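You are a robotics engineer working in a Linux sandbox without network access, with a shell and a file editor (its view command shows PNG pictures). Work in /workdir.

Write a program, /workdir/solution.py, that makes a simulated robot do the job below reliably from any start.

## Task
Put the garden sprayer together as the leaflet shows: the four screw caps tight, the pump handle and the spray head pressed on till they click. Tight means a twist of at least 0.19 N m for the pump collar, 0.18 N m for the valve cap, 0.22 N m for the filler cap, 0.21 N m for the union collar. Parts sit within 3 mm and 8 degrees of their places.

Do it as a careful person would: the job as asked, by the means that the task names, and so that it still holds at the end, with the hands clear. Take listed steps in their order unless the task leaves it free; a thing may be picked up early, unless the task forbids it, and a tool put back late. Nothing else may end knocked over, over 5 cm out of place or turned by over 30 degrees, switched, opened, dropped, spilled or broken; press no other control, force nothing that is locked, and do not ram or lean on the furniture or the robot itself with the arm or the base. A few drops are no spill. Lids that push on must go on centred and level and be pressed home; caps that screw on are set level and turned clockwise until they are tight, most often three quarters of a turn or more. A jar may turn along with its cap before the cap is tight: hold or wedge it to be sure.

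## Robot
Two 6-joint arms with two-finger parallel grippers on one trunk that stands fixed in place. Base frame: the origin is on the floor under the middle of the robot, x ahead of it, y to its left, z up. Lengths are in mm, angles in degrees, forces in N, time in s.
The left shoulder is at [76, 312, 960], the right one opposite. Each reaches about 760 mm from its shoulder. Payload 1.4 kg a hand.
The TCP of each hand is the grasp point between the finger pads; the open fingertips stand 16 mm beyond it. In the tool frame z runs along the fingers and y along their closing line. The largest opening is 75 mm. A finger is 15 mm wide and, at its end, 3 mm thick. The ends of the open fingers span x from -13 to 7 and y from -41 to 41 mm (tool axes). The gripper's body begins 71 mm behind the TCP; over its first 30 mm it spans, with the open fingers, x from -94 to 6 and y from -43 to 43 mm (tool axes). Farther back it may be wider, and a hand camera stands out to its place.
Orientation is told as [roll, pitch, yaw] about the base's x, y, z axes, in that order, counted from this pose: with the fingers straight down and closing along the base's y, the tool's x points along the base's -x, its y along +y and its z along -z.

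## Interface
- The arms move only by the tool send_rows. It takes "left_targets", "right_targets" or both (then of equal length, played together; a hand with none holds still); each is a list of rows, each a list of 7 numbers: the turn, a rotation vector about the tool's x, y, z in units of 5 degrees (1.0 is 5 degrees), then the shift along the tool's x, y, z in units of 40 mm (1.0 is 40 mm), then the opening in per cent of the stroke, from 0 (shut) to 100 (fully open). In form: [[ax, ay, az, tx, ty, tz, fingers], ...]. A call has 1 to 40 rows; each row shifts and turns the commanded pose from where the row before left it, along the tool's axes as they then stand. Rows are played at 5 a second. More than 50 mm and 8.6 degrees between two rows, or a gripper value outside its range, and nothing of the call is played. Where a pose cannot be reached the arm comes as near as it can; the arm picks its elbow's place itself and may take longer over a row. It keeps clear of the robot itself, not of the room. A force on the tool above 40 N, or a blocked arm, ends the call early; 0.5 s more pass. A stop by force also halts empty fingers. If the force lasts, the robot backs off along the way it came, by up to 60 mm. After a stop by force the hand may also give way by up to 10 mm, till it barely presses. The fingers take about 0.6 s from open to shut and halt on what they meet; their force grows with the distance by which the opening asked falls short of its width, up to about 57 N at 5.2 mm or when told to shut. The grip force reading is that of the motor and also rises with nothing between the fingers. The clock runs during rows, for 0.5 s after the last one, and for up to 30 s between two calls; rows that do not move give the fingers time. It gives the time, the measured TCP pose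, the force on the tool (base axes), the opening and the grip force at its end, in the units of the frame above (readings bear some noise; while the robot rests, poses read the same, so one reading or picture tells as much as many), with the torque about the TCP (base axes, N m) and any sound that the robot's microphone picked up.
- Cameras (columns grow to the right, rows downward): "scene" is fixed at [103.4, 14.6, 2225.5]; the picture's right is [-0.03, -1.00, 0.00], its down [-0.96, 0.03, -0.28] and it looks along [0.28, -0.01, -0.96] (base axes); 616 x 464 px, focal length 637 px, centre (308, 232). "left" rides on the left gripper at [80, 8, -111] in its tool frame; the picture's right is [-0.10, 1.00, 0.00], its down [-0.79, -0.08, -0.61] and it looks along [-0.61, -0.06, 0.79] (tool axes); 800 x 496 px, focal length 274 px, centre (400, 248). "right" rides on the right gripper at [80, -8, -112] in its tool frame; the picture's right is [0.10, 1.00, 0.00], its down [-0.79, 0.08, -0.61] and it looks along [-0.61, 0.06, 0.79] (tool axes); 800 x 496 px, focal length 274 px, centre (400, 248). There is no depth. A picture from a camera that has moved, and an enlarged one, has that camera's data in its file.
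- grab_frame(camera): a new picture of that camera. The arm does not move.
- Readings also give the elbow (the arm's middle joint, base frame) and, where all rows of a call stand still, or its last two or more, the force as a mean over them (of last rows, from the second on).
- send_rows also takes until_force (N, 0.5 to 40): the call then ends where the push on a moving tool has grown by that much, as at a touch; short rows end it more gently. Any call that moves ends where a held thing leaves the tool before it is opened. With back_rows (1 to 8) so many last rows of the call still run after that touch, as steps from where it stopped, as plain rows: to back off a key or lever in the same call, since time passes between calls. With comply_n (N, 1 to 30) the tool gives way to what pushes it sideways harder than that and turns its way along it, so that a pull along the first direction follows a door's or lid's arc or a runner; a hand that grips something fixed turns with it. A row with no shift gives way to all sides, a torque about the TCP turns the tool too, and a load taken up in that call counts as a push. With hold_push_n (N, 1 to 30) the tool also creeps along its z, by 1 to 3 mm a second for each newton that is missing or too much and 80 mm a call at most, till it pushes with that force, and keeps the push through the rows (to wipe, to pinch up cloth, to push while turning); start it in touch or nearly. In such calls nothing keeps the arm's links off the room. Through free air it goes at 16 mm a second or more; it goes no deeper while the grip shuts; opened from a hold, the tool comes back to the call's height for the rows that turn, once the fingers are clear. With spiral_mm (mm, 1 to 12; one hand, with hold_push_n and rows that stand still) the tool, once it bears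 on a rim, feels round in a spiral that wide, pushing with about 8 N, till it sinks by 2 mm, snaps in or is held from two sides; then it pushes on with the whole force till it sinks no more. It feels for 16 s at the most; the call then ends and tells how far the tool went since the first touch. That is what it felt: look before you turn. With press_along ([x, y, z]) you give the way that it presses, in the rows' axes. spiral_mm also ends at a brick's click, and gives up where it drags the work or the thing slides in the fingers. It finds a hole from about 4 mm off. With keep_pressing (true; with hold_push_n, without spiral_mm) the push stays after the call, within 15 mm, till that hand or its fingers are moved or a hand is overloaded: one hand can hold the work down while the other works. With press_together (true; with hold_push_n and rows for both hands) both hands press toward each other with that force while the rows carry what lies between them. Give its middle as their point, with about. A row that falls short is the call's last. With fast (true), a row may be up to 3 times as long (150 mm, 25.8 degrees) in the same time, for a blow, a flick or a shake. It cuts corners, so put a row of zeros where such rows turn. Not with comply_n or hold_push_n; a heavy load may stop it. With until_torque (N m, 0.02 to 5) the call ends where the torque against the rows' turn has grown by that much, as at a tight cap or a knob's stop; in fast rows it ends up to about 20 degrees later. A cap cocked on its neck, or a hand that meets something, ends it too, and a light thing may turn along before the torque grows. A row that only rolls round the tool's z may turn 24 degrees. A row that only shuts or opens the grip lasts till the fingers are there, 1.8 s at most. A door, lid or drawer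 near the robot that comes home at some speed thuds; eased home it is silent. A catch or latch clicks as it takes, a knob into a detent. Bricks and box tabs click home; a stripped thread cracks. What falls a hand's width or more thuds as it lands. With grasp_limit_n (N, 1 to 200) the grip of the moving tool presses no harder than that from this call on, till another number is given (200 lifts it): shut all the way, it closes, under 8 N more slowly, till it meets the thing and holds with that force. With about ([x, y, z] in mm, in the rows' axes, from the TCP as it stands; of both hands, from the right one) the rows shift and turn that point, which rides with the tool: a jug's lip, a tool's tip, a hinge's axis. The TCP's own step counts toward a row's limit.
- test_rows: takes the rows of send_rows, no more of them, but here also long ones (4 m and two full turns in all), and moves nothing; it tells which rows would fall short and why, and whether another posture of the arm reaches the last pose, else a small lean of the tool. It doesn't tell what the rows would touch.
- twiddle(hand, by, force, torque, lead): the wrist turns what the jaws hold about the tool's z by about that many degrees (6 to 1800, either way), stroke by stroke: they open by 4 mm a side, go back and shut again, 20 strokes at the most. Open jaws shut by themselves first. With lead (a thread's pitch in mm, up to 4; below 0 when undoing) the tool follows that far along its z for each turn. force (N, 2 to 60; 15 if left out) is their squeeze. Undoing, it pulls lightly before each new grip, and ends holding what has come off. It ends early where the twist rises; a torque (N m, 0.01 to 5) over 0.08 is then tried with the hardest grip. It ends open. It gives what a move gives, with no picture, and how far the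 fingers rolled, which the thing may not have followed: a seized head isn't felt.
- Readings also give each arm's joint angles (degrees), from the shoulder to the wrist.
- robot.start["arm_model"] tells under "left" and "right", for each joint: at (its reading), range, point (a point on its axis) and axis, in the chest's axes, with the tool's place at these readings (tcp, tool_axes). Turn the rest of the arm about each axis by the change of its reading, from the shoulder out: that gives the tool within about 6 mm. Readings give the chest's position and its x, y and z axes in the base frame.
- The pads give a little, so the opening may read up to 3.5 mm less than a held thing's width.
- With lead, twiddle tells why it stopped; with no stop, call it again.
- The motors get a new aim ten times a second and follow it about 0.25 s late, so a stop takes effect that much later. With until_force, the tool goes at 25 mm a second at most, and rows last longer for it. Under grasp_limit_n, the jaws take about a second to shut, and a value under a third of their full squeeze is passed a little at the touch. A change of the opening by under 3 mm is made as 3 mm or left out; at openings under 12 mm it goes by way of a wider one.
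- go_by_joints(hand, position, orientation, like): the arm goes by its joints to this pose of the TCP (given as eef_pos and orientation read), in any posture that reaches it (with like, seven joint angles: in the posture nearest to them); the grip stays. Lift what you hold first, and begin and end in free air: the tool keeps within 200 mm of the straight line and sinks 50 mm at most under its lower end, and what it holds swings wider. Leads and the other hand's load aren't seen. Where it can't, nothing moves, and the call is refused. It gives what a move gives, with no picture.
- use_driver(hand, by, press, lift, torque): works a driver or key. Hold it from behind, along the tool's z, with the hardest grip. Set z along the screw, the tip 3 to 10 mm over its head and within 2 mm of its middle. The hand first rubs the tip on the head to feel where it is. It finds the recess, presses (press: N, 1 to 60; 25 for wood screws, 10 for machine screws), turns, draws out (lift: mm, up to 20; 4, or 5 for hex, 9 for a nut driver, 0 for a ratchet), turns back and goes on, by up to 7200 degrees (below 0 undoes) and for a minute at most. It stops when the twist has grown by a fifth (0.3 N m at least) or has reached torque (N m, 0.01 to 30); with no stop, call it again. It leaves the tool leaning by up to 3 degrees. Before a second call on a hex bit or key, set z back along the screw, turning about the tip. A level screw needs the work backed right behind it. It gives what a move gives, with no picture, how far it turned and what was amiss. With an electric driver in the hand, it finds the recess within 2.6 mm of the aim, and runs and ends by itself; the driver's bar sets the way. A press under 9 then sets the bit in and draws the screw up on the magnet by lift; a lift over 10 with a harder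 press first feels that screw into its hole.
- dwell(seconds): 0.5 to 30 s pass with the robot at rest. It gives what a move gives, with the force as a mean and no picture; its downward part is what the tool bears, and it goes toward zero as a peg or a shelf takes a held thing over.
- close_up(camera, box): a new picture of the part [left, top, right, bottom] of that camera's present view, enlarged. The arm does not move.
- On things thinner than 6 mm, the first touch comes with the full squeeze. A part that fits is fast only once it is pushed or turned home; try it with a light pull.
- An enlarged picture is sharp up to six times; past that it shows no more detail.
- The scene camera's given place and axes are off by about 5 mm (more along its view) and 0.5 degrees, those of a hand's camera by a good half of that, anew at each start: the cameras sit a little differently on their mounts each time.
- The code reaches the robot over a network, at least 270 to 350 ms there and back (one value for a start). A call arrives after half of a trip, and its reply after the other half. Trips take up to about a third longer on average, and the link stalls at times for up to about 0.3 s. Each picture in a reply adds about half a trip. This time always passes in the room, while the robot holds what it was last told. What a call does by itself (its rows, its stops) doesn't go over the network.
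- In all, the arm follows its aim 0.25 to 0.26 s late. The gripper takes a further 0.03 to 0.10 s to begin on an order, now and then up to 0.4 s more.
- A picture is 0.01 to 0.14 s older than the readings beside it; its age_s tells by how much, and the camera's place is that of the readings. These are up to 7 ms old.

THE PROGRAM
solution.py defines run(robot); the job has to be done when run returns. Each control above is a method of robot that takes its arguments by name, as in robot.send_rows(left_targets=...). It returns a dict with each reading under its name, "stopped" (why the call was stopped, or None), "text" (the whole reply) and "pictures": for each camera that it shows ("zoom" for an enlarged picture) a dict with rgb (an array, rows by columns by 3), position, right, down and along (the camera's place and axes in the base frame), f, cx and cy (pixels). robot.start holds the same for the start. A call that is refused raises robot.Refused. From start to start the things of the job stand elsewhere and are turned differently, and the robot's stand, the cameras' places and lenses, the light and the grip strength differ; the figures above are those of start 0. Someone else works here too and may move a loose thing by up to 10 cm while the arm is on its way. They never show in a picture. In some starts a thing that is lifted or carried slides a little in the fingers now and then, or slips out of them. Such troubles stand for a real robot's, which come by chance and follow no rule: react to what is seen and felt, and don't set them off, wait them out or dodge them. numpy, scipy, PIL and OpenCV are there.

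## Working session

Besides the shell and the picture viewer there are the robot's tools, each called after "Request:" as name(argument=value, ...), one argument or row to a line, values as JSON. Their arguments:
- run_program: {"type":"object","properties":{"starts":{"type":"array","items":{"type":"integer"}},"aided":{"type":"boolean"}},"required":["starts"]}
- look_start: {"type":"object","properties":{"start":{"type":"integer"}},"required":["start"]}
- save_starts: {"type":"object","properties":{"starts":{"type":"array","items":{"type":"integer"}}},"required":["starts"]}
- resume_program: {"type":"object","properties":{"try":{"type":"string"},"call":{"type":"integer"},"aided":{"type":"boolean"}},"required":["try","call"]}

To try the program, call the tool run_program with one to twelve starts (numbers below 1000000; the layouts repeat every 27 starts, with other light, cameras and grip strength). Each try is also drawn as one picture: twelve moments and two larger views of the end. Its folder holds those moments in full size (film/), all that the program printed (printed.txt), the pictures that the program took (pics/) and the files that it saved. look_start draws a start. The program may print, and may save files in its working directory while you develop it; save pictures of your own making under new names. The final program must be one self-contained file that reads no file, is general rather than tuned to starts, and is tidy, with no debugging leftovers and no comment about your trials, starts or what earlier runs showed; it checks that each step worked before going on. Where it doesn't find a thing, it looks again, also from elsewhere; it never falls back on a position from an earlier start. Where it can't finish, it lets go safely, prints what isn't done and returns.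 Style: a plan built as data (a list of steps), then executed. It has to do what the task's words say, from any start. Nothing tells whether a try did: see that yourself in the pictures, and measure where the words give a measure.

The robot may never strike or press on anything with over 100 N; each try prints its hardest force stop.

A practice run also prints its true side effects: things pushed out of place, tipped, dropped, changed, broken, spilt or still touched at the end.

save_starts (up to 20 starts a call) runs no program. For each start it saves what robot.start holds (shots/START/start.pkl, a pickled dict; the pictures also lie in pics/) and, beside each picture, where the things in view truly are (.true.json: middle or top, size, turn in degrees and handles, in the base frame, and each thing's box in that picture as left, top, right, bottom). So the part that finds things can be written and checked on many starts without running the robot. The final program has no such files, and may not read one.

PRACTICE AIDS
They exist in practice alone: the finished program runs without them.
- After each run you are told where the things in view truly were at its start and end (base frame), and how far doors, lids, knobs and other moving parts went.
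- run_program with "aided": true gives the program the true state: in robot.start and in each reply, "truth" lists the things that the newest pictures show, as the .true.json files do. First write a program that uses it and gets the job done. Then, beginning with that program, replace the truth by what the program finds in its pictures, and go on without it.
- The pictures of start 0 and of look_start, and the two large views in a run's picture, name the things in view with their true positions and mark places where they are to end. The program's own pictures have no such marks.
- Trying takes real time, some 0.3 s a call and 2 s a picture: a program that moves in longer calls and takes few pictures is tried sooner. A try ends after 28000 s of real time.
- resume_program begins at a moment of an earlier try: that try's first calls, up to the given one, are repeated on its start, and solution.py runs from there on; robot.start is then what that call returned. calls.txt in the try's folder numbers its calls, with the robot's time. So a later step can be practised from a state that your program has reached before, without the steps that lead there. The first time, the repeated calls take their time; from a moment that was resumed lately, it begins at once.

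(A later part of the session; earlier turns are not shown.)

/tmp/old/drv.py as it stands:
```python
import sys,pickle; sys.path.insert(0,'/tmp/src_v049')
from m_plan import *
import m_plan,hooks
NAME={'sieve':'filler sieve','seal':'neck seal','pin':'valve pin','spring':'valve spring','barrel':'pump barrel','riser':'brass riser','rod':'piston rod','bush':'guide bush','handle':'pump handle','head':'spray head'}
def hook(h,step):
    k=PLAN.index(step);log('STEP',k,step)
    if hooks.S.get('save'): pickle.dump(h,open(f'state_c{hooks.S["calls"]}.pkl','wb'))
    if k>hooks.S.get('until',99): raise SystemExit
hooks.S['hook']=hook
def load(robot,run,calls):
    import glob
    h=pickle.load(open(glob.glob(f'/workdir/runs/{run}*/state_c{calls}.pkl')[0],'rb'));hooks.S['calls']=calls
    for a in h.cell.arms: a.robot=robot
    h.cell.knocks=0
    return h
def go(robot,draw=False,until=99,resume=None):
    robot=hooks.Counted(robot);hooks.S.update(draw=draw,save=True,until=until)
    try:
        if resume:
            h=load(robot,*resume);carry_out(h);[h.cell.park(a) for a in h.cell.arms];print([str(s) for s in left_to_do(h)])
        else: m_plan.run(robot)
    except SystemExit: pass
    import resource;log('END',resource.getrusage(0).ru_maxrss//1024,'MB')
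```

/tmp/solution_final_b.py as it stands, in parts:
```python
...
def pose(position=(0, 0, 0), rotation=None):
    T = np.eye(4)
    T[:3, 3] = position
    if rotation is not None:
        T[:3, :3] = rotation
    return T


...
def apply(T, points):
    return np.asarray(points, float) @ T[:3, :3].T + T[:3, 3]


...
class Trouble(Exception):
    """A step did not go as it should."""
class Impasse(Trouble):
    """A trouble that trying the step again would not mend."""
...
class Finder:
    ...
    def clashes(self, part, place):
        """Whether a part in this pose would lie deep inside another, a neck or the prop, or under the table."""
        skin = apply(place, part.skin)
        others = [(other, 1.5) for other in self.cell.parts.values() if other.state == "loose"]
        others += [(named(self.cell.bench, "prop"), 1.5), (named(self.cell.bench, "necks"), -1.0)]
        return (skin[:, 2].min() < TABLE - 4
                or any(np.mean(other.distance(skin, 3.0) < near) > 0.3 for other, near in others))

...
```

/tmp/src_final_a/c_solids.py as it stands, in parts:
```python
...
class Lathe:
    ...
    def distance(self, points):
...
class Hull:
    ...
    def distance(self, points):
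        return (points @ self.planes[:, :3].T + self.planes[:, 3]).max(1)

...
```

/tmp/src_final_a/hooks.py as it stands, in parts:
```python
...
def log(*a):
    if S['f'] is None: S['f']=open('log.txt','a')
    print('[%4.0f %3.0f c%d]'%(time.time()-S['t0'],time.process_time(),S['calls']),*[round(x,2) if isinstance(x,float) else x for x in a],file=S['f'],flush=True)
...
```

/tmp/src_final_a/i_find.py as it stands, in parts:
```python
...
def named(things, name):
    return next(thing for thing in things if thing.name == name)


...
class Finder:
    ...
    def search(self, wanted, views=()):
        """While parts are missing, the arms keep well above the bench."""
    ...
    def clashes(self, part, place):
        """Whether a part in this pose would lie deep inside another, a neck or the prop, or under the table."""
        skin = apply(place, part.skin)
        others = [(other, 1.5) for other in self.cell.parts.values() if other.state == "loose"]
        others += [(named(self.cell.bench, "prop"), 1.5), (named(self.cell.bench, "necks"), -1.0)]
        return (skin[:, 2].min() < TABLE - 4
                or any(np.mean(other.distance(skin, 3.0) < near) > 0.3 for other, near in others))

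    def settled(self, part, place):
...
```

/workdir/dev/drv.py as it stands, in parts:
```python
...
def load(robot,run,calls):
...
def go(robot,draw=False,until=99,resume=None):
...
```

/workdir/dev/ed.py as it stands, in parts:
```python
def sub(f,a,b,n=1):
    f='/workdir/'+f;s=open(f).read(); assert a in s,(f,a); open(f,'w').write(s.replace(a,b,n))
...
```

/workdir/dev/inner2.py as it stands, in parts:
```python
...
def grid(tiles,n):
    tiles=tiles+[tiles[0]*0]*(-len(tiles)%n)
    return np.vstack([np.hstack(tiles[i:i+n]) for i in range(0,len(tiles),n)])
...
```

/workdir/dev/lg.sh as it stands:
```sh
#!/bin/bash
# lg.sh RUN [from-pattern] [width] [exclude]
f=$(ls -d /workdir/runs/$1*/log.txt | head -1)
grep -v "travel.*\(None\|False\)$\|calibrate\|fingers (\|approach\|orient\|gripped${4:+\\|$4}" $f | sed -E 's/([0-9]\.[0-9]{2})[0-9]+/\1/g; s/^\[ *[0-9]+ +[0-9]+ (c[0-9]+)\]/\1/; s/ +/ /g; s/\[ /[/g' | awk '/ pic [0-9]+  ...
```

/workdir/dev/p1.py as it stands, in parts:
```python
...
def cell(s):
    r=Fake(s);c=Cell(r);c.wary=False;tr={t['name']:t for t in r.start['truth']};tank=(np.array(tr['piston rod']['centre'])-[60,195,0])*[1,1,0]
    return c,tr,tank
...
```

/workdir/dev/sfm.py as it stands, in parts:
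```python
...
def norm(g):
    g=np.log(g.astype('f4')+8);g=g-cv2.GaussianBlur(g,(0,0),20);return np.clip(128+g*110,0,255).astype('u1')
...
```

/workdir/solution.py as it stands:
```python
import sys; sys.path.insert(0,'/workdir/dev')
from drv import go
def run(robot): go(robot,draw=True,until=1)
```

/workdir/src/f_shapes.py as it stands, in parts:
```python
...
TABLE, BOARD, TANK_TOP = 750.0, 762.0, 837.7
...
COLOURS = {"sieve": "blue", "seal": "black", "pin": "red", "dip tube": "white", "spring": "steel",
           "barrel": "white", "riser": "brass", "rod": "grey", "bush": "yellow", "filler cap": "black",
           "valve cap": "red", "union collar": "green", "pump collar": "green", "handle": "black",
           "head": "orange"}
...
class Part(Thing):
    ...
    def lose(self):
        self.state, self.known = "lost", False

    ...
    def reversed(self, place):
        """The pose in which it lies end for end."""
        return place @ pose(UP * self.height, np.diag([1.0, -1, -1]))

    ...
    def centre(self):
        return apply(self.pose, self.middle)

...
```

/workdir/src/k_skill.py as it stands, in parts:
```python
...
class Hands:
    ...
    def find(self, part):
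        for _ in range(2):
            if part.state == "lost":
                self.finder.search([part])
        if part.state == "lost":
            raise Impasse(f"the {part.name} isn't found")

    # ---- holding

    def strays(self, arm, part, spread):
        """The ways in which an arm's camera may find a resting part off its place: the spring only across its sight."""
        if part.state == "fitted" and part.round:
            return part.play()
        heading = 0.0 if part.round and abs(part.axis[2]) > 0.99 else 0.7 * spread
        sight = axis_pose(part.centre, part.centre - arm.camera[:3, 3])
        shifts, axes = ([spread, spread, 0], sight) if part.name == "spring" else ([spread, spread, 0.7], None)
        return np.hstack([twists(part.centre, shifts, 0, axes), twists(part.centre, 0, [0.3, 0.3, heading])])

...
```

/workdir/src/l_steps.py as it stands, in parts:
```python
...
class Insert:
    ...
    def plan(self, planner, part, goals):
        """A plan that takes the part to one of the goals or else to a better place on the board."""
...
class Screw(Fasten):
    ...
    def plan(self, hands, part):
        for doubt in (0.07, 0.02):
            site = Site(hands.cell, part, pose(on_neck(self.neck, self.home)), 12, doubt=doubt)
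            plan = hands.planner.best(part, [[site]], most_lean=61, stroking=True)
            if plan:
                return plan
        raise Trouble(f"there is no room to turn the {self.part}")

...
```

```bash
cd /workdir; cp /tmp/solution_final_b.py solution.py; dev/lg.sh 065 . 150 | head -90; paste <(head -130 runs/064_start246/calls.txt | cut -c1-40) <(head -130 runs/065_start246/calls.txt| cut -c1-40) | awk 'NR%6==0'
```

```text
c11 [-0.05 0.07 0.57 4.72 -0.78 1.58 29.22 0.94 -2.31 0.32 -1.2 -0.05 -0.16 0.15 -0.21] #3
c19 [0.21 -0.18 0.68 1.25 -0.52 1.51 14.5 -3.72 -0.64 -1. 2.13 3.34 0.04 -0.37 0.06] #6
c20 finding rod [61.39 195.61 831.27] 0.22 [44.97 0.38 0.66 30.91] False
c20 finding dip tube [60.08 -190.16 811.31] 1.1 [18.98 0.27 0.51 19.27] False
c20 finding barrel [61.53 263.15 810.08] 4.82 [-1.83 -0.46 0.13 29.84] False
c20 finding dip tube [60.08 -190.16 811.31] 1.1 [18.98 0.27 0.51 19.27] False
c20 finding barrel [61.53 263.15 810.08] 4.82 [-1.83 -0.46 0.13 29.84] False
c20 sweep [-243. -327. 750.] 1.23
c23 sweep [-243. -33. 750.] 0.82 #7
c26 sweep [42. 366. 750.] 0.57 #8
c29 sweep [90. -21. 762.] 0.50 #9
c32 sweep [141. -222. 762.] 0.32 #10
c35 sweep [-243. -330. 750.] 0.28 #11
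c38 sweep [-243. 348. 750.] 0.28 #12
c41 sweep [87. 63. 762.] 0.21 #13
c44 sweep [75. -378. 750.] 0.19 #14
c47 finding head [-77.87 -296.97 772.95] 87.82 [85.7 0.39 0.74 83.87] False #15
c47 finding barrel [-150.36 171.39 809.09] 0.18 [66.87 0.44 0.66 87.26] False
c47 finding union collar [52.35 -302.63 778.2 ] 0.46 [65.24 0.26 0.79 41.39] False
c47 finding bush [-0.06 144.17 770.66] 0.62 [59.52 0.44 0.83 50.89] False
c47 finding pump collar [-10.01 296.99 783.57] 0.58 [53.51 0.37 0.87 84.43] False
c47 finding valve cap [-203.7 45.39 774.54] 1.12 [42.39 0.3 0.77 25.93] False
c47 finding handle [-116.29 52.93 776.86] 0.36 [39.09 0.33 0.66 87.22] False
c47 finding sieve [-191.65 -43.44 783.79] 0.76 [34.14 0.39 0.85 23.78] False
c47 finding filler cap [-183.81 -251.31 774.26] 0.47 [32.6 0.48 0.76 24.33] False
c47 finding riser [-57.72 -142.35 792.26] 0.27 [30.62 0.24 0.65 72.16] False
c47 finding dip tube [60.53 -190.84 811.5 ] 0.25 [30.59 0.28 0.61 68.17] False
c47 finding seal [-85.5 180.36 767.42] 0.29 [23.73 0.4 0.7 74.12] False
c47 finding pin [-88.49 282.72 784.87] 0.64 [13.64 0.33 0.62 98.59] False
c47 finding spring [-169.57 268.51 772.12] 1.48 [7.29 0.15 0.44 0. ] False
c47 finding riser [-57.72 -142.35 792.26] 0.27 [30.62 0.24 0.65 72.16] False
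c47 finding spring [-169.83 267.9 771.99] 178.19 [18.81 0.46 0.66 0. ] False
c47 inspect spring [-168.01 267.11 767.87]
c53 finding spring [-170.09 267.96 772.61] 2.29 [25.76 0.42 0.59 36.05] True #17
c53 inspect riser [-51.64 -135.83 777. ]
c59 finding riser [-58.15 -142.3 792.25] 0.17 [39.84 0.2 0.71 65.61] True #19
c59 STEP 0 fit the sieve
c59 sieve left (1.0, 17.1, 28, 45.0, 8, 6.0) 0.58 28 [-62.01 17.73 111.75 17.25 0.95 -1.69]
c64 look sieve (0.98, 154) [1.12 0.44 0.06] 0.22 nudge (0.89, 0.41) #21
c67 look sieve (0.98, 179) [-0.62 0.46 0.36] 0.19 nudge (1.16, 0.42) #22
c67 at grasp [0.73 0.75 -0.26 -0.18 -0.22 0.3 ]
c75 sight (0.93, 266) None off [0.07 0.41 865.91] guide None lean [0.14 0.17] F [2.4 -1.3 0.2] hand [20.92 -0.26 47.27] #25
c80 sight (0.96, 259) None off [-0.06 -0.07 856.43] guide None lean [-0.18 -0.24] F [-0.1 -0.6 1.7] hand [20.95 -0.25 47.33] #26
c83 sight (0.96, 200) None off [-0.46 0.61 846.88] guide None lean [-0.64 -0.03] F [-0.3 0.3 0.8] hand [21.47 0.19 46.69] #27
c84 sink 840.88 [-0.64 -0.07 -1.23] [0. -0.3 1.6]
c85 sink 832.48 [-0.66 -0.11 -1.48] [-0.3 1.1 0.4]
c86 sink 820.72 [-0.72 0.07 -1.34] [-0.8 -0.3 0.9]
c87 sink 818.5 [-0.84 -0.21 0.02] [-2.6 0.9 3.5]
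c91 measure sieve (1.0, 188) [0.68 -0.05 819.11] 0.26 -40.29 #28
c91 STEP 1 fit the seal
c91 seal left (1.0, 20.3, 50, 15.5, 8, 5.5) 0.95 28 [0.05 26.22 114.61 38.49 -48.87 93.98]
c95 look seal (0.97, 119) [0.57 -0.05 0.2 ] 0.26 nudge (2.04, 0.33) #30
c98 look seal (0.94, 173) [0.14 -0.68 -0.07] 0.34 nudge (1.53, 0.35) #31
c100 at grasp [0.04 -0.65 -0.8 0.12 -0.1 0.07]
c108 sight (0.89, 222) None off [-1.77 2.09 869.17] guide None lean [0.21 -1.23] F [1.2 -1.2 -0.4] hand [11.85 -0.35 15.86] #34
c111 sight (0.81, 218) None off [0.15 0.21 857.52] guide None lean [-0.56 0.57] F [-0.7 -0.3 0.8] hand [11.85 -0.35 15.93] #35
c114 sight (0.86, 141) None off [-0.02 -1.58 852.28] guide None lean [0.09 -0.35] F [-0.3 0.6 1.7] hand [12.32 -0.38 15.25] #36
c115 sink 851.7 [0.41 -1.39 0.63] [2.3 -2.2 0.2]
c119 measure seal (0.90, 169) [0.06 -0.09 852.09] 0.14 -162.32 #37
c119 STEP 2 fit the pin
c119 END 355 MB
6 18.7 s close_up	6 18.7 s close_up
12 34.6 s send_rows	12 34.4 s send_rows
18 50.3 s send_rows	18 50.1 s send_rows
24 67.5 s send_rows	24 66.5 s send_rows
30 77.4 s send_rows	30 76.1 s send_rows
36 87.2 s send_rows	36 86.4 s send_rows
42 99.1 s send_rows	42 100.4 s send_rows
48 105.4 s close_up	48 130.7 s send_rows
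54 145.7 s close_up	54 142.2 s send_rows
60 157.0 s close_up	60 161.4 s send_rows
66 169.4 s close_up	66 174.3 s send_rows
72 180.4 s close_up	72 191.4 s send_rows
78 190.4 s close_up	78 200.0 s send_rows
84 217.3 s send_rows	84 206.3 s send_rows
90 231.7 s send_rows	90 215.0 s close_up
96 242.8 s send_rows	96 231.1 s send_rows
102 252.4 s send_rows	102 243.1 s send_rows
108 260.3 s send_rows	108 258.8 s close_up
114 268.3 s grab_frame	114 265.9 s close_up
120 286.2 s send_rows	
126 294.8 s send_rows	
```

```bash
cd /workdir; sed -n 1,175p src/l_steps.py; cat dev/inner2.py | head -60
```

```text
from k_skill import *

# --------------------------------------------------------------------------------------
# The kinds of step. Heights are those of a part's foot above the floor.
# --------------------------------------------------------------------------------------


class Insert:
    """Sets a part into or onto a neck, down to its seat.

    On the way it passes gates: heights at which it must be in line with a guide (a fitted part)
    or else with the neck. It is let go at its seat, or at the height of release if there is one.
    It counts as jammed when it holds the arm back by the lag. A tight part is pushed to its seat
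    with a force.
    """

    def __init__(self, part, neck, seat, gates, release=None, above=None, yaw=0.0, lag=11.0, force=0):
        self.part, self.neck, self.seat, self.gates, self.yaw = part, neck, seat, gates, yaw
        self.release, self.above, self.lag, self.force = release or seat, above or gates[0][0], lag, force

    def __str__(self):
        return f"fit the {self.part}"

    def brief(self, part):
        """Tells the part where it belongs, and at which heights it is clear of its neck and may catch."""
        part.home = pose(on_neck(self.neck, self.seat))
        part.clear_height, part.catch_height = self.above, self.gates[0][0]

    def done(self, part):
        return part.state == "fitted"

    def seated(self, part):
        off = part.pose[:3, 3] - on_neck(self.neck, self.seat)
        slack = 2.5 if part.name == "spring" or self.force or off[2] < -1.5 else 1.0
        return (np.hypot(*off[:2]) < 2.2 * slack and -13 < off[2] < 1.4 * slack
                and angle_between(part.axis, UP) < 3.5 * slack)

    def do(self, hands, part):
        hands.find(part)
        if part.threaded and not self.seated(part):
            part.lose()
            raise Trouble(f"the {part.name} isn't seen on its thread")
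        if part.amiss or not self.seated(part):
            part.amiss = False
            self.bring(hands, part)
        if part.state == "loose" and self.seated(part):
            part.home = pose(on_neck(self.neck, self.seat)) @ spun(yaw_of(part.pose))[0]
            sunk = self.seat - part.pose[2, 3]
            part.pose = shifted(part.home, -UP * sunk * (sunk > 1.5))
            part.state, part.known = "fitted", True

    def plan(self, planner, part, goals):
        """A plan that takes the part to one of the goals or else to a better place on the board."""
        for leeway in (0.0, 1.2):
            starts = planner.starts(part, leeway)
            plan = (part.hooked and planner.unhooking(part, starts)
                    or planner.best(part, [(start, goal) for goal in goals for start in starts])
                    or planner.staging(part, starts, goals))
            if plan:
                return plan
        part.lose()
        raise Trouble(f"the {part.name} can't be grasped")

    def bring(self, hands, part):
        cell, rise = hands.cell, self.above - self.release + 12
        goals = [Site(cell, part, pose(on_neck(self.neck, self.release)) @ spun(self.yaw + turn)[0],
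                      rise + 5, abs(turn) / 300)
                 for turn in ([0] if part.round else sorted(range(-150, 181, 30), key=abs))]
        grasp, pick, put = self.plan(hands.planner, part, goals)
        arm = put.arm
        hands.pick(part, grasp, pick)
        if put.site not in goals:
            return hands.lay_down(put)
        cell.travel(arm, shifted(put.tool, UP * rise))
        cell.orient(arm)
        tools = [shifted(put.tool, shift) for shift in (UP * (rise - 9), UP * rise, 0 * UP, put.back)]
        hands.post_watcher(arm, tools, part, tools[0] @ arm.in_hand, self.gates[-1][0])
        self.lower(hands, arm)
        if self.force:
            self.push_on(hands, arm)
        arm.way_out = put
        hands.withdraw(arm)
        part.state = "loose"
        if not self.force:
            part.pose = shifted(part.pose, UP * (self.seat - part.pose[2, 3]))
        hands.measure(part)

    def push_on(self, hands, arm):
        arm.grip(0, grasp_limit_n=200)
        for force in self.force + np.array([0, 2, 4]):
            arm.press(force, self.seat + 1)
            hands.sight(arm)
            if arm.load.pose[2, 3] < self.seat + 3:
                return
        raise Trouble(f"the {self.part} doesn't slide on")

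    def spot(self, cell, guide):
        """What the part is to be centred on: the top of a guide, or else the neck."""
        if guide is None:
            return on_neck(self.neck, 0)
        return apply(cell.parts[guide].pose, UP * cell.parts[guide].height) * [1, 1, 0]

    def lowest(self, cell, arm, spot):
        """The height at which to let the part go, as it sits in the hand."""
        for height in self.release + np.array([-0.3, 1, 2.5, 4]):
            postures, slack = arm.postures(arm.upright_at(spot, height)[None])
            if slack[0] > 1 and cell.clearance(arm, postures, without=[arm.load], alone=True)[0] > -0.5:
                return height
        raise Trouble(f"the {self.part} sits badly in the hand")

    def lower(self, hands, arm):
        """Takes the held part down through its gates and, unless it is a tight one, on to where it is let go."""
        cell, part = hands.cell, arm.load
        hands.sight(arm, cell.parts.get(self.gates[0][1]), 1.5)
        for _ in range(4):
            self.lowest(cell, arm, on_neck(self.neck, 0))
            self.line_up(hands, arm)
            if all(self.pass_gate(hands, arm, *gate) for gate in self.gates) and (self.force or self.sink(cell, arm)):
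                return
            arm.slide(shifted(arm.tool, UP * (self.above + 6 - part.pose[2, 3])), 5.0)
        raise Trouble(f"the {self.part} doesn't go in")

    def sink(self, cell, arm):
        """Goes down in growing stages. A part that jams shows by holding the soft arm back."""
        spot, stage = self.spot(cell, self.gates[-1][1]), 6.0
        height, lowest = arm.load.pose[2, 3], self.lowest(cell, arm, spot)
        while True:
            height, stage = lowest if height - stage < lowest + 2 else height - stage, stage * 1.4
            tool = arm.upright_at(spot, height)
            arm.slide(tool, 4.0, touching=True)
            if arm.load.pose[2, 3] > max(height + 3.5, lowest + 6):
                arm.wiggle(tool, 1.5)
            log("  sink", height, arm.load.pose[:3, 3] - spot - height * UP, arm.force)  #D
            if arm.load.pose[2, 3] > max(height + self.lag, lowest + 6):
                log(" blocked sinking", height)  #D
                return False
            if height == lowest:
                return True

    def line_up(self, hands, arm):
        cell, guide = hands.cell, self.gates[0][1]
        for _ in range(4):
            arm.hover(self.spot(cell, guide), self.above + 3)
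            hands.sight(arm, cell.parts.get(guide))
            miss = np.linalg.norm((arm.load.pose[:3, 3] - self.spot(cell, guide))[:2])
            if miss < 0.9 and angle_between(arm.load.axis, UP) < 1.3:
                return

    def pass_gate(self, hands, arm, height, guide):
        part, spot = arm.load, self.spot(hands.cell, guide)
        if part.pose[2, 3] > height + 12:
            arm.hover(spot, height + 3)
        depth = max(height - 5, self.seat - 1)
        tool = arm.upright_at(spot, depth)
        arm.slide(tool, 2.5, touching=True)
        for radius in (2.0, 3.2, None):
            hands.sight(arm)
            lean = angle_between(part.axis, UP)
            if part.pose[2, 3] < height - 0.4 * (height - depth) and lean < 3:
                return True
            log(" blocked at", height)  #D
            if radius is None or lean > 4:
                return False
            arm.wiggle(tool, radius)


class Fasten:
    """A step that makes a part fast which has been set on its neck."""

    def __init__(self, part, neck, home):
        self.part, self.neck, self.home = part, neck, home

    def done(self, part):
        return part.state == "fitted" and part.fast

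import sys,glob,json,numpy as np,cv2
def groups_of(run,s,x,y):
    fs=sorted(glob.glob(f'runs/{run}_start{s}/pics/*_zoom.json'),key=lambda f:int(f.split('/')[-1].split('_')[0]))
    necks={'pump':(0,0),'valve':(42,76),'filler':(-30,76),'union':(0,-76)}
    seq=[]
    for f in fs:
        j=json.load(open(f));P=np.array(j['position']);R=np.array([j['right'],j['down'],j['along']]).T
        d=R@np.array([(400-j['cx'])/j['f'],(248-j['cy'])/j['f'],1]);seq.append((f,P,d/np.linalg.norm(d)))
    groups=[]
    for a,b in zip(seq,seq[1:]):
        na,nb=(int(t[0].split('/')[-1].split('_')[0]) for t in (a,b))
        if nb!=na+1 or np.linalg.norm(a[1]-b[1])<100: continue
        t=np.linalg.lstsq(np.column_stack([a[2],-b[2]]),b[1]-a[1],rcond=None)[0]
        p=(a[1]+t[0]*a[2]+b[1]+t[1]*b[2])/2
        n=min(necks,key=lambda k:np.hypot(p[0]-x-necks[k][0],p[1]-y-necks[k][1]))
        if groups and groups[-1][0][0]==n: groups[-1].append((n,a[0],b[0]))
        else: groups.append([(n,a[0],b[0])])
    return groups
def tile(f,s,size=(250,200)):
    im=cv2.imread(f[:-5]+'.png'); h,w=im.shape[:2]
    im=cv2.resize(im[::-1,::-1][:,w//2-h*5//8:w//2+h*5//8],size,interpolation=cv2.INTER_AREA)
    cv2.putText(im,f"{s} {f.split('/')[-1][:-10]}",(4,18),0,0.55,(0,255,255),2); return im
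def grid(tiles,n):
    tiles=tiles+[tiles[0]*0]*(-len(tiles)%n)
    return np.vstack([np.hstack(tiles[i:i+n]) for i in range(0,len(tiles),n)])
if __name__=='__main__':
    tanks={226:(501,17),227:(551,-83),228:(551,-183),229:(551,-33),230:(551,-82),231:(450,-83),232:(551,-33),233:(501,-83),234:(600,17),235:(551,-132)}
    a,b=[],[]
    for s,(x,y) in tanks.items():
        G=groups_of('060',s,x,y)
        a.append(tile([g for g in G if g[0][0]=='filler'][1][0][1],s))
        b.append(tile([g for g in G if g[0][0]=='union'][2][0][2],s))
    cv2.imwrite('/tmp/inner_c.png',grid(a+b,5))
    g=groups_of('060',233,501,-83)[4]
    cv2.imwrite('/tmp/inner_d.png',grid([tile(h[1],233,(230,184)) for h in g],6))
```

```bash
cd /workdir; cat > /tmp/z246.py <<'E'
import glob,json,numpy as np
fs=sorted(glob.glob('runs/064_start246/pics/*_zoom.json'),key=lambda f:int(f.split('/')[-1].split('_')[0]))
for f in fs:
    j=json.load(open(f));P=np.array(j['position']);R=np.array([j['right'],j['down'],j['along']]).T
    d=R@np.array([(400-j['cx'])/j['f'],(248-j['cy'])/j['f'],1]);d/=np.linalg.norm(d)
    t=(772-P[2])/d[2];p=P+t*d
    print(f.split('/')[-1][:-10],p[:2].round(),'field',round(496/j['f']*t),end=' | ')
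E
python /tmp/z246.py; ls runs/064_start246/pics/*_zoom.png | wc -l
```

```text
008 [783. -43.] field 519 | 009 [574. -46.] field 614 | 012 [618.  98.] field 706 | 014 [799.  25.] field 922 | 019 [549. 344.] field 530 | 021 [560. 109.] field 643 | 024 [892.  38.] field 1104 | 026 [587. -41.] field 667 | 033 [ 215. -306.] field 334 | 037 [207.  -7.] field 350 | 040 [504. 402.] field 349 | 045 [544.   4.] field 365 | 048 [ 601. -196.] field 359 | 052 [201. 402.] field 335 | 056 [ 209. -327.] field 324 | 060 [554.  61.] field 360 | 065 [568. 227.] field 347 | 069 [380. 193.] field 142 | 072 [394. 194.] field 151 | 076 [304. 282.] field 114 | 080 [299. 272.] field 109 | 083 [ 401. -116.] field 186 | 087 [ 400. -110.] field 174 | 090 [ 507. -288.] field 147 | 094 [ 510. -285.] field 152 | 097 [ 382. -290.] field 226 | 101 [ 383. -291.] field 220 | 107 [259. -85.] field 124 | 111 [262. -92.] field 130 | 120 [559. -12.] field 240 | 121 [606. 670.] field 348 | 127 [560. -12.] field 240 | 128 [577. 581.] field 313 | 130 [559. -12.] field 239 | 131 [568. 547.] field 300 | 139 [531.   8.] field 201 | 140 [522. 404.] field 246 | 148 [395. 190.] field 148 | 151 [385. 184.] field 146 | 154 [305. 175.] field 374 | 158 [423. 306.] field 362 | 161 [466. 133.] field 374 | 164 [360.  62.] field 348 | 168 [548.  15.] field 141 | 171 [561. -26.] field 147 | 174 [433. -61.] field 191 | 178 [483. 100.] field 193 | 181 [226.  37.] field 140 | 184 [209.  67.] field 145 | 188 [ 278. -228.] field 345 | 191 [ 565. -235.] field 353 | 194 [453. 351.] field 355 | 197 [ 204. -355.] field 332 | 201 [269. -92.] field 356 | 204 [ 396. -297.] field 327 | 207 [488. 131.] field 352 | 210 [469. 326.] field 377 | 214 [324. 168.] field 344 | 217 [ 513. -285.] field 336 | 220 [ 265. -224.] field 142 | 224 [ 262.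 -224.] field 147 | 227 [563.  11.] field 151 | 230 [551.  61.] field 149 | 233 [535. 272.] field 160 | 237 [520. 276.] field 160 | 240 [711. 508.] field 353 | 243 [ 203. -479.] field 320 | 246 [422. 527.] field 321 | 250 [ 605. -465.] field 333 | 253 [450. 306.] field 351 | 256 [ 190. -476.] field 335 | 260 [ 516. -127.] field 349 | 263 [437. 522.] field 348 | 266 [ 380. -289.] field 334 | 269 [ 505. -283.] field 350 | 273 [ 212. -382.] field 137 | 276 [ 186. -401.] field 138 | 279 [226.  20.] field 141 | 282 [240. -11.] field 147 | 286 [408. -93.] field 149 | 289 [406. -84.] field 146 | 294 [382. 190.] field 146 | 297 [375. 171.] field 146 | 300 [299. 202.] field 364 | 304 [484. 144.] field 351 | 307 [294. 205.] field 340 | 310 [451. 299.] field 359 | 313 [ 268. -230.] field 145 | 316 [ 263. -234.] field 148 | 319 [569.  77.] field 144 | 323 [553. 119.] field 145 | 326 [211.  50.] field 135 | 331 [230.  56.] field 137 | 334 [ 458. -251.] field 343 | 337 [221. 399.] field 341 | 341 [ 202. -349.] field 325 | 344 [488.  29.] field 464 | 347 [540.  -3.] field 342 | 350 [466. 303.] field 356 | 353 [ 528. -318.] field 335 | 356 [209. -76.] field 329 | 360 [477. 129.] field 366 | 363 [215. 428.] field 318 | 366 [459.  79.] field 185 | 369 [ 475. -108.] field 210 | 372 [227. 245.] field 134 | 375 [226. 249.] field 146 | 378 [226.  -2.] field 145 | 382 [214.  38.] field 135 | 385 [ 691. -464.] field 340 | 389 [ 282. -442.] field 378 | 392 [703. 513.] field 342 | 397 [ 658. -462.] field 340 | 400 [458. 307.] field 341 | 403 [ 274. -461.] field 328 | 406 [551.   7.] field 358 | 409 [198. 535.] field 311 | 413 [ 505. -279.] field 336 | 416 [471. 138.] field 358 | 419 [405. -88.] field 143 | 422 [409. -80.] field 149 | 425 [545. 172.] field 145 | 428 [558. 152.] field 158 | 431 [ 334.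 -300.] field 144 | 434 [ 328. -312.] field 138 | 125
```

```bash
cd /workdir; cat > /tmp/z246b.py <<'E'
import sys;sys.path.insert(0,'dev')
import cv2,numpy as np
from inner2 import grid
ts=[]
for n in ('069','072','148','151','294','297'):
    im=cv2.imread(f'runs/064_start246/pics/{n}_zoom.png'); im=cv2.resize(im,(480,298),interpolation=cv2.INTER_AREA)
    cv2.putText(im,n,(4,18),0,0.55,(0,255,255),2);ts.append(im)
cv2.imwrite('/tmp/z246.png',grid(ts,3))
E
python /tmp/z246b.py
```

```text
(no output)
```

View /tmp/z246.png

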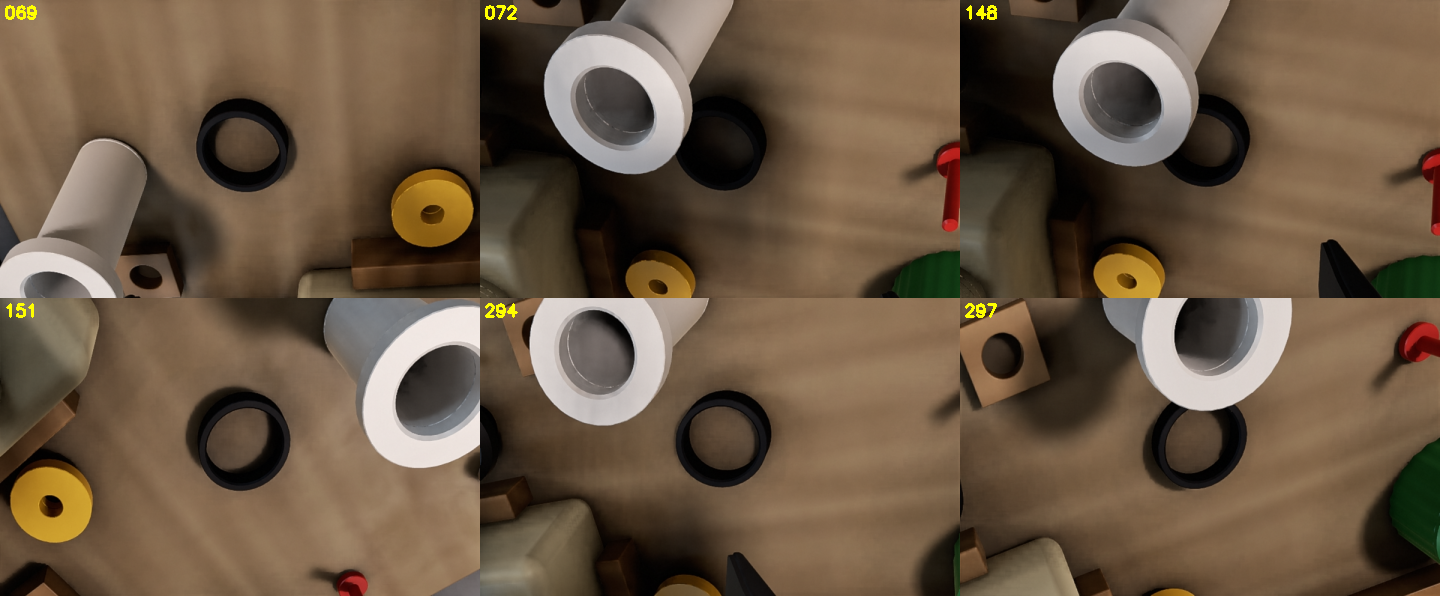

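```bash
cd /workdir; grep -n "COLOURS" src/*.py | head; grep -n "def lose" -A12 src/*.py; grep -n "def things" -A8 src/h_cell.py; grep -n "def distance" -A12 src/c_solids.py | head -50; ls runs/065_start246/*.pkl; cat > /tmp/clash.py <<'E'
import sys,pickle;sys.path.insert(0,'/workdir/dev');sys.path.insert(0,'/workdir/src')
from drv import *
h=pickle.load(open('/workdir/runs/065_start246/state_c91.pkl','rb'))
P=h.cell.parts;seal,cap=P['seal'],P['filler cap'];true=cap.pose.copy()
for flip in (0,1):
  for dz in (0,-3,-6,-9):
    for dx in (0,2,4):
        place=pose([seal.centre[0]+dx,seal.centre[1],BOARD+dz])
        if flip: place=cap.reversed(place)
        cap.state='lost';seal.state='loose';a=h.finder.clashes(cap,place)
        cap.pose=place;cap.state='loose';seal.state='lost';b=h.finder.clashes(seal,seal.pose)
        print(flip,dz,dx,'cap refused',a,round(np.mean(seal.distance(apply(place,cap.skin),3.0)<1.5),2),'| seal refused',b,round(np.mean(cap.distance(apply(seal.pose,seal.skin),3.0)<1.5),2))
E
python /tmp/clash.py
```

```text
src/f_shapes.py:111:COLOURS = {"sieve": "blue", "seal": "black", "pin": "red", "dip tube": "white", "spring": "steel",
src/f_shapes.py:150:        self.pale = COLOURS[name] == "white"
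src/i_find.py:129:        signs = self.tints[COLOURS[part.name]] / (self.cover + 0.3) * ~taken
src/i_find.py:151:        views, colour = [], COLOURS[part.name]
src/i_find.py:423:                spots = [spot for p, spot in inspected[-1:] if COLOURS[p.name] == COLOURS[part.name]]
src/f_shapes.py:157:    def lose(self):
src/f_shapes.py-158-        self.state, self.known = "lost", False
src/f_shapes.py-159-
src/f_shapes.py-160-    def near_home(self):
src/f_shapes.py-161-        return np.linalg.norm((self.pose - self.home)[:2, 3]) < 25
src/f_shapes.py-162-
src/f_shapes.py-163-    def laid(self, turn, spot):
src/f_shapes.py-164-        """The pose with this turn in which it lies on a level top, with its middle over a spot."""
src/f_shapes.py-165-        place = pose(spot - turn @ self.middle, turn)
src/f_shapes.py-166-        return shifted(place, UP * (spot[2] - apply(place, self.skin)[:, 2].min()))
src/f_shapes.py-167-
src/f_shapes.py-168-    def reversed(self, place):
src/f_shapes.py-169-        """The pose in which it lies end for end."""
80:    def things(self, *without):
81-        return self.bench + [p for p in self.parts.values() if p.state != "lost" and p not in without]
82-
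83-    # ---- room to move
84-
85-    def clearance(self, arm, postures, opening=None, load=None, without=(), alone=False, enough=25.0, doubt=0.0):
86-        """The room that an arm has in each of the postures, with a load (part, pose in the hand)."""
87-        postures = np.atleast_2d(postures)
88-        balls = arm.balls(postures, arm.opening if opening is None else opening, doubt)
91:    def distance(self, points):
92-        p = apply(np.linalg.inv(self.place), points)
93-        q = np.column_stack([np.hypot(p[:, 0], p[:, 1]), p[:, 2]])[:, None] - self.a
94-        along = self.b - self.a
95-        share = np.clip(np.sum(q * along, 2) / np.sum(along ** 2, 1), 0, 1)
96-        nearest = np.linalg.norm(q - share[..., None] * along, axis=2)
97-        nearest = nearest[:, (self.a[:, 0] > 0) | (self.b[:, 0] > 0)].min(1)
98-        level = (q[..., 1] >= 0) != (q[..., 1] >= along[:, 1])
99-        crossed = level & (self.normals[:, 0] * np.sum(q * self.normals, 2) < 0)
100-        return np.where(crossed.sum(1) % 2, -nearest, nearest)
101-
102-    def surface(self, spacing):
103-        rings = []
--
145:    def distance(self, points):
146-        return (points @ self.planes[:, :3].T + self.planes[:, 3]).max(1)
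147-
148-    def surface(self, spacing):
149-        edges = [straight_edge(a, b, UP, CREASE, spacing)[0] for a, b in self.ends]
150-        return np.concatenate(edges + [self.corners])
151-
152-
153-class Lines:
154-    """Edges of one kind, given by their ends; they hide and obstruct nothing."""
155-
156-    def __init__(self, lines, normal, kind):
157-        self.lines, self.normal, self.kind = np.array(lines, float), np.array(normal, float), kind
--
204:    def distance(self, points, within):
205-        """Distance of each point, or its value of within where it is farther than that."""
206-        points = apply(inv(self.pose), points)
207-        result = np.broadcast_to(within, len(points)).astype(float)
208-        for solid in self.solids:
209-            if solid.size:
210-                offsets = points - solid.centre
211-                near = np.nonzero(np.einsum("ij,ij->i", offsets, offsets) < (solid.size + within) ** 2)[0]
212-                if len(near):
213-                    result[near] = np.minimum(result[near], solid.distance(points[near]))
214-        return result
runs/065_start246/state_c119.pkl
runs/065_start246/state_c59.pkl
runs/065_start246/state_c91.pkl
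0 0 0 cap refused False 0.23 | seal refused True 1.0
0 0 2 cap refused True 0.33 | seal refused True 0.79
0 0 4 cap refused False 0.23 | seal refused True 0.6
0 -3 0 cap refused False 0.18 | seal refused True 1.0
0 -3 2 cap refused False 0.28 | seal refused True 0.79
0 -3 4 cap refused False 0.2 | seal refused True 0.6
0 -6 0 cap refused False 0.14 | seal refused True 1.0
0 -6 2 cap refused False 0.21 | seal refused True 0.79
0 -6 4 cap refused False 0.15 | seal refused True 0.6
0 -9 0 cap refused False 0.22 | seal refused True 1.0
0 -9 2 cap refused True 0.3 | seal refused True 0.84
0 -9 4 cap refused False 0.23 | seal refused True 0.67
1 0 0 cap refused False 0.27 | seal refused True 1.0
1 0 2 cap refused True 0.33 | seal refused True 0.89
1 0 4 cap refused False 0.27 | seal refused True 0.73
1 -3 0 cap refused False 0.22 | seal refused True 1.0
1 -3 2 cap refused True 0.3 | seal refused True 0.84
1 -3 4 cap refused False 0.23 | seal refused True 0.67
1 -6 0 cap refused False 0.14 | seal refused True 1.0
1 -6 2 cap refused False 0.21 | seal refused True 0.79
1 -6 4 cap refused False 0.15 | seal refused True 0.6
1 -9 0 cap refused False 0.18 | seal refused True 1.0
1 -9 2 cap refused False 0.28 | seal refused True 0.79
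1 -9 4 cap refused False 0.2 | seal refused True 0.6
```

```bash
cd /workdir; cp -r src /tmp/src_final_b; cd dev; PYTHONPATH=. python - <<'E'
from ed import *
sub('i_find.py','''        """Whether a part in this pose would lie deep inside another, a neck or the prop, or under the table."""
        skin = apply(place, part.skin)
        others = [(other, 1.5) for other in self.cell.parts.values() if other.state == "loose"]
        others += [(named(self.cell.bench, "prop"), 1.5), (named(self.cell.bench, "necks"), -1.0)]
        return (skin[:, 2].min() < TABLE - 4
                or any(np.mean(other.distance(skin, 3.0) < near) > 0.3 for other, near in others))
''','''        """Whether a part in this pose would share its room with another, a neck, the prop or the table."""
        skin, back = apply(place, part.skin), part.pose @ inv(place)
        others = [other for other in self.cell.parts.values() if other.state == "loose"]
        pairs = [(other, skin, 1.5) for other in others + [named(self.cell.bench, "prop")]]
        pairs += [(part, apply(back @ other.pose, other.skin), 1.5) for other in others]
        pairs += [(named(self.cell.bench, "necks"), skin, -1.0)]
        return (skin[:, 2].min() < TABLE - 4
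                or any(np.mean(thing.distance(points, 3.0) < near) > 0.3 for thing, points, near in pairs))
''')
sub('k_skill.py','''        for _ in range(2):
            if part.state == "lost":
                self.finder.search([part])
        if part.state == "lost":
            raise Impasse(f"the {part.name} isn't found")
''','''        if part.state == "lost":
            self.finder.search([part])
        if part.state == "lost":
            self.look_again(part)
        if part.state == "lost":
            raise Impasse(f"the {part.name} isn't found")

    def look_again(self, part):
        """Looks anew for a part, and for the loose ones that lie close by or may have been taken for it."""
        doubtful = [part] + [other for other in self.cell.parts.values() if other is not part and other.state == "loose"
                             and (COLOURS[other.name] == COLOURS[part.name] or part.touches(other))]
        for other in doubtful:
            other.lose()
        self.finder.search(doubtful)
''')
sub('f_shapes.py','''    def near_home(self):
''','''    def touches(self, other):
        return self.placed and other.distance(apply(self.pose, self.skin), 12.0).min() < 10

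    def near_home(self):
''')
sub('l_steps.py','''    def plan(self, planner, part, goals):
        """A plan that takes the part to one of the goals or else to a better place on the board."""
        for leeway''','''    def plan(self, hands, part, goals):
        """A plan that takes the part to one of the goals or else to a better place on the board."""
        planner = hands.planner
        for leeway''')
sub('l_steps.py','''        part.lose()
        raise Trouble(f"the {part.name} can't be grasped")

    def bring''','''        hands.look_again(part)
        raise Trouble(f"the {part.name} can't be grasped")

    def bring''')
sub('l_steps.py','self.plan(hands.planner, part, goals)','self.plan(hands, part, goals)')
sub('f_shapes.py','def touches(self, other):','def lies_by(self, other):')
sub('k_skill.py','part.touches(other)','part.lies_by(other)')
E
cd ..; sed -n 128,160p src/f_shapes.py; python /tmp/clash.py | awk '{print $6,$11}' | sort | uniq -c; sed -n 172,215p src/l_steps.py; cat dev/peg_drv.py
```

```text
def spread_out(points, count):
    """Some of the points, far from each other."""
    chosen, far = [], np.full(len(points), np.inf)
    for _ in range(count):
        chosen.append(points[np.argmax(far)])
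        far = np.minimum(far, np.linalg.norm(points - chosen[-1], axis=1))
    return np.array(chosen)


class Part(Thing):
    """A part of the sprayer. Its state is "lost", "loose", "held" or "fitted"."""

    def __init__(self, name):
        solids = [Lathe(OUTLINES[name])]
        self.round = name != "head"
        super().__init__(name, solids if self.round else solids + [Lathe(NOZZLE, NOZZLE_PLACE)])
        self.state, self.home, self.clear_height, self.catch_height = "lost", None, None, None
        self.placed = self.known = self.trusted = self.amiss = self.threaded = self.clicked = self.fast = False
        self.hooked = self.unhooked = False
        self.reversible, self.soft = name in ("seal", "spring"), name == "seal"
        self.pale = COLOURS[name] == "white"
        self.height, self.radius = solids[0].high, solids[0].radius
        self.skin = np.concatenate([solid.surface(4.0) for solid in self.solids])
        self.middle = (self.skin.min(0) + self.skin.max(0)) / 2
        self.size = np.linalg.norm(self.skin - self.middle, axis=1).max()
        self.rests, self.outposts = resting_turns(self.skin, self.round), spread_out(self.skin, 48)

    def lose(self):
        self.state, self.known = "lost", False

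    def near_home(self):
     20 False True
      4 True True

    def done(self, part):
        return part.state == "fitted" and part.fast

    def attend(self, hands, part, stop, turn):
        """Brings the arms to where one can take the part and turn it, and the other can watch."""
        cell, arm = hands.cell, stop.arm
        tools = [turned(stop.tool, np.radians(angle) * UP, on_neck(self.neck, 0))
                 for angle in np.linspace(0, turn, 2 + int(abs(turn) / 20))] + [shifted(stop.tool, stop.back)]
        cell.park(cell.other(arm))
        cell.travel(arm, tools[-1], opening=stop.opening)
        hands.post_watcher(arm, tools, part, part.pose, part.pose[2, 3] - 4)


class Screw(Fasten):
    """Turns a cap clockwise, stroke by stroke, till it is tight at its home height.

    Tight is a twist that has risen above that of free turning: once by the sure torque, or twice
    running by the stopping torque. Both are more than any of the caps needs.
    """

    PITCH, FRICTION = 3.0, 0.55
    STOPPING_TORQUE, SURE_TORQUE, SLIPPING_TORQUE, CATCHING_TORQUE = 0.25, 0.35, 0.55, 0.35

    def __str__(self):
        return f"screw the {self.part} tight"

    def plan(self, hands, part):
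        for doubt in (0.07, 0.02):
            site = Site(hands.cell, part, pose(on_neck(self.neck, self.home)), 12, doubt=doubt)
            plan = hands.planner.best(part, [[site]], most_lean=61, stroking=True)
            if plan:
                return plan
        raise Trouble(f"there is no room to turn the {self.part}")

    def do(self, hands, part):
        part.pose = pose(on_neck(self.neck, part.pose[2, 3]))
        grasp, stop = self.plan(hands, part)
        stop = stop._replace(tool=shifted(stop.tool, UP * (part.pose[2, 3] - self.home)))
        log("screw", part.name, stop.arm.side, grasp.label, stop.sweep, stop.arm.posture(stop.tool))  #D
        self.attend(hands, part, stop, -stop.sweep)
        hands.reach(part, stop)
        part.known = False
        self.tighten(hands, part,
import sys,os; sys.path.insert(0,'/workdir/dev')
from drv import go
import numpy as np, hooks, k_skill, j_grasp
from k_skill import *
PEGS=np.array([(-149.6,58.5),(-47,-205)])
def inside(part,place):
    c=apply(place,part.middle)[:2]
    return [p-c for p in PEGS if part.soft and np.linalg.norm(p-c)<part.radius]
def variant_P():
    old=j_grasp.Site.dimness
    def dimness(self,arm,tools,point):
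        d=old(self,arm,tools,point)
        for off in inside(self.part,self.place): d=d+np.abs(tools[:,:2,1]@off)/1.5
        return d
    j_grasp.Site.dimness=dimness
def variant_D():
    def take(self,part,grasp,stop,squeeze=30):
        arm=stop.arm; grasp.cost+=0.1
        self.reach(part,stop); self.close(arm,part,grasp.width,squeeze)
        for off in inside(part,part.pose):
            log('  peg',off,arm.tool[:2,1]@off,arm.opening,arm.force)
            if arm.opening>0.55*grasp.width:
                before=arm.tool
                h=arm.slide(shifted(arm.tool,[*off,0.5]),3.0,touching=True)
                log('  dragged',h,arm.opening,arm.force,(arm.tool-before)[:3,3])
                part.pose=shifted(part.pose,(arm.tool-before)[:3,3]*[1,1,0])
                self.close(arm,part,grasp.width,squeeze)
        arm.take(part,grasp)
    k_skill.Hands.take=take
def run(robot):
    s=int(os.getcwd().split('start')[-1].split('_')[0])
    (variant_P if (s//27)%2 else variant_D)()
    go(robot,draw=False,until=1)Traceback (most recent call last):
  File "<stdin>", line 2, in <module>
  File "/workdir/dev/ed.py", line 2, in sub
    f='/workdir/'+f;s=open(f).read(); assert a in s,(f,a); open(f,'w').write(s.replace(a,b,n))
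                      ~~~~^^^
FileNotFoundError: [Errno 2] No such file or directory: '/workdir/i_find.py'
```

```bash
cd /workdir/dev; PYTHONPATH=. python - <<'E'
from ed import *
sub('src/i_find.py','''        """Whether a part in this pose would lie deep inside another, a neck or the prop, or under the table."""
        skin = apply(place, part.skin)
        others = [(other, 1.5) for other in self.cell.parts.values() if other.state == "loose"]
        others += [(named(self.cell.bench, "prop"), 1.5), (named(self.cell.bench, "necks"), -1.0)]
        return (skin[:, 2].min() < TABLE - 4
                or any(np.mean(other.distance(skin, 3.0) < near) > 0.3 for other, near in others))
''','''        """Whether a part in this pose would share its room with another, a neck, the prop or the table."""
        skin, bench = apply(place, part.skin), self.cell.bench
        others = [other for other in self.cell.parts.values() if other.state == "loose"]
        pairs = [(named(bench, "prop"), skin, 1.5), (named(bench, "necks"), skin, -1.0)]
        pairs += [(other, skin, 1.5) for other in others]
        pairs += [(part, apply(part.pose @ inv(place) @ other.pose, other.skin), 1.5) for other in others]
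        return (skin[:, 2].min() < TABLE - 4
                or any(np.mean(thing.distance(points, 3.0) < near) > 0.3 for thing, points, near in pairs))
''')
sub('src/k_skill.py','''        for _ in range(2):
            if part.state == "lost":
                self.finder.search([part])
        if part.state == "lost":
            raise Impasse(f"the {part.name} isn't found")
''','''        if part.state == "lost":
            self.finder.search([part])
        if part.state == "lost":
            self.look_again(part)
        if part.state == "lost":
            raise Impasse(f"the {part.name} isn't found")

    def look_again(self, part):
        """Looks anew for a part, and for the loose ones that lie close by it or may have been taken for it."""
        others = [other for other in self.cell.parts.values() if other.state == "loose" and other is not part]
        doubtful = [part] + [other for other in others
                             if COLOURS[other.name] == COLOURS[part.name] or part.lies_by(other)]
        for each in doubtful:
            each.lose()
        self.finder.search(doubtful)
''')
sub('src/f_shapes.py','''    def near_home(self):
''','''    def lies_by(self, other):
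        return self.placed and other.distance(apply(self.pose, self.skin), 12.0).min() < 10

    def near_home(self):
''')
sub('src/l_steps.py','''    def plan(self, planner, part, goals):
        """A plan that takes the part to one of the goals or else to a better place on the board."""
        for leeway''','''    def plan(self, hands, part, goals):
        """A plan that takes the part to one of the goals or else to a better place on the board."""
        planner = hands.planner
        for leeway''')
sub('src/l_steps.py','''        part.lose()
        raise Trouble(f"the {part.name} can't be grasped")
''','''        hands.look_again(part)
        raise Trouble(f"the {part.name} can't be grasped")
''')
sub('src/l_steps.py','self.plan(hands.planner, part, goals)','self.plan(hands, part, goals)')
E
cd ..; python /tmp/clash.py | awk '{print $6,$11}' | sort | uniq -c; diff -r src /tmp/src_final_b -x __pycache__ | grep -c '^[<>]'
cat > dev/mix_drv.py <<'E'
"""Books the filler cap at the seal's place after the survey, to practise the way out of that mix-up."""
import sys,os; sys.path.insert(0,'/workdir/dev')
from drv import go
import k_skill
from k_skill import *
def run(robot):
    s=int(os.getcwd().split('start')[-1].split('_')[0])
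    old=k_skill.Hands.prepare
    def prepare(self):
        old(self)
        P=self.cell.parts
        seal,other=P['seal'],P['handle' if s%3==2 else 'filler cap']
        log('MIX true',other.name,other.centre,'seal',seal.centre)
        other.pose=pose([*seal.centre[:2],BOARD-3])
        if s%3==1 or s==219: seal.lose(); seal.placed=False
    k_skill.Hands.prepare=prepare
    go(robot,draw=False,until=1)
E
printf "import sys; sys.path.insert(0,'/workdir/dev')\nfrom mix_drv import run\n" > solution.py
```

```text
     24 True True
38
```

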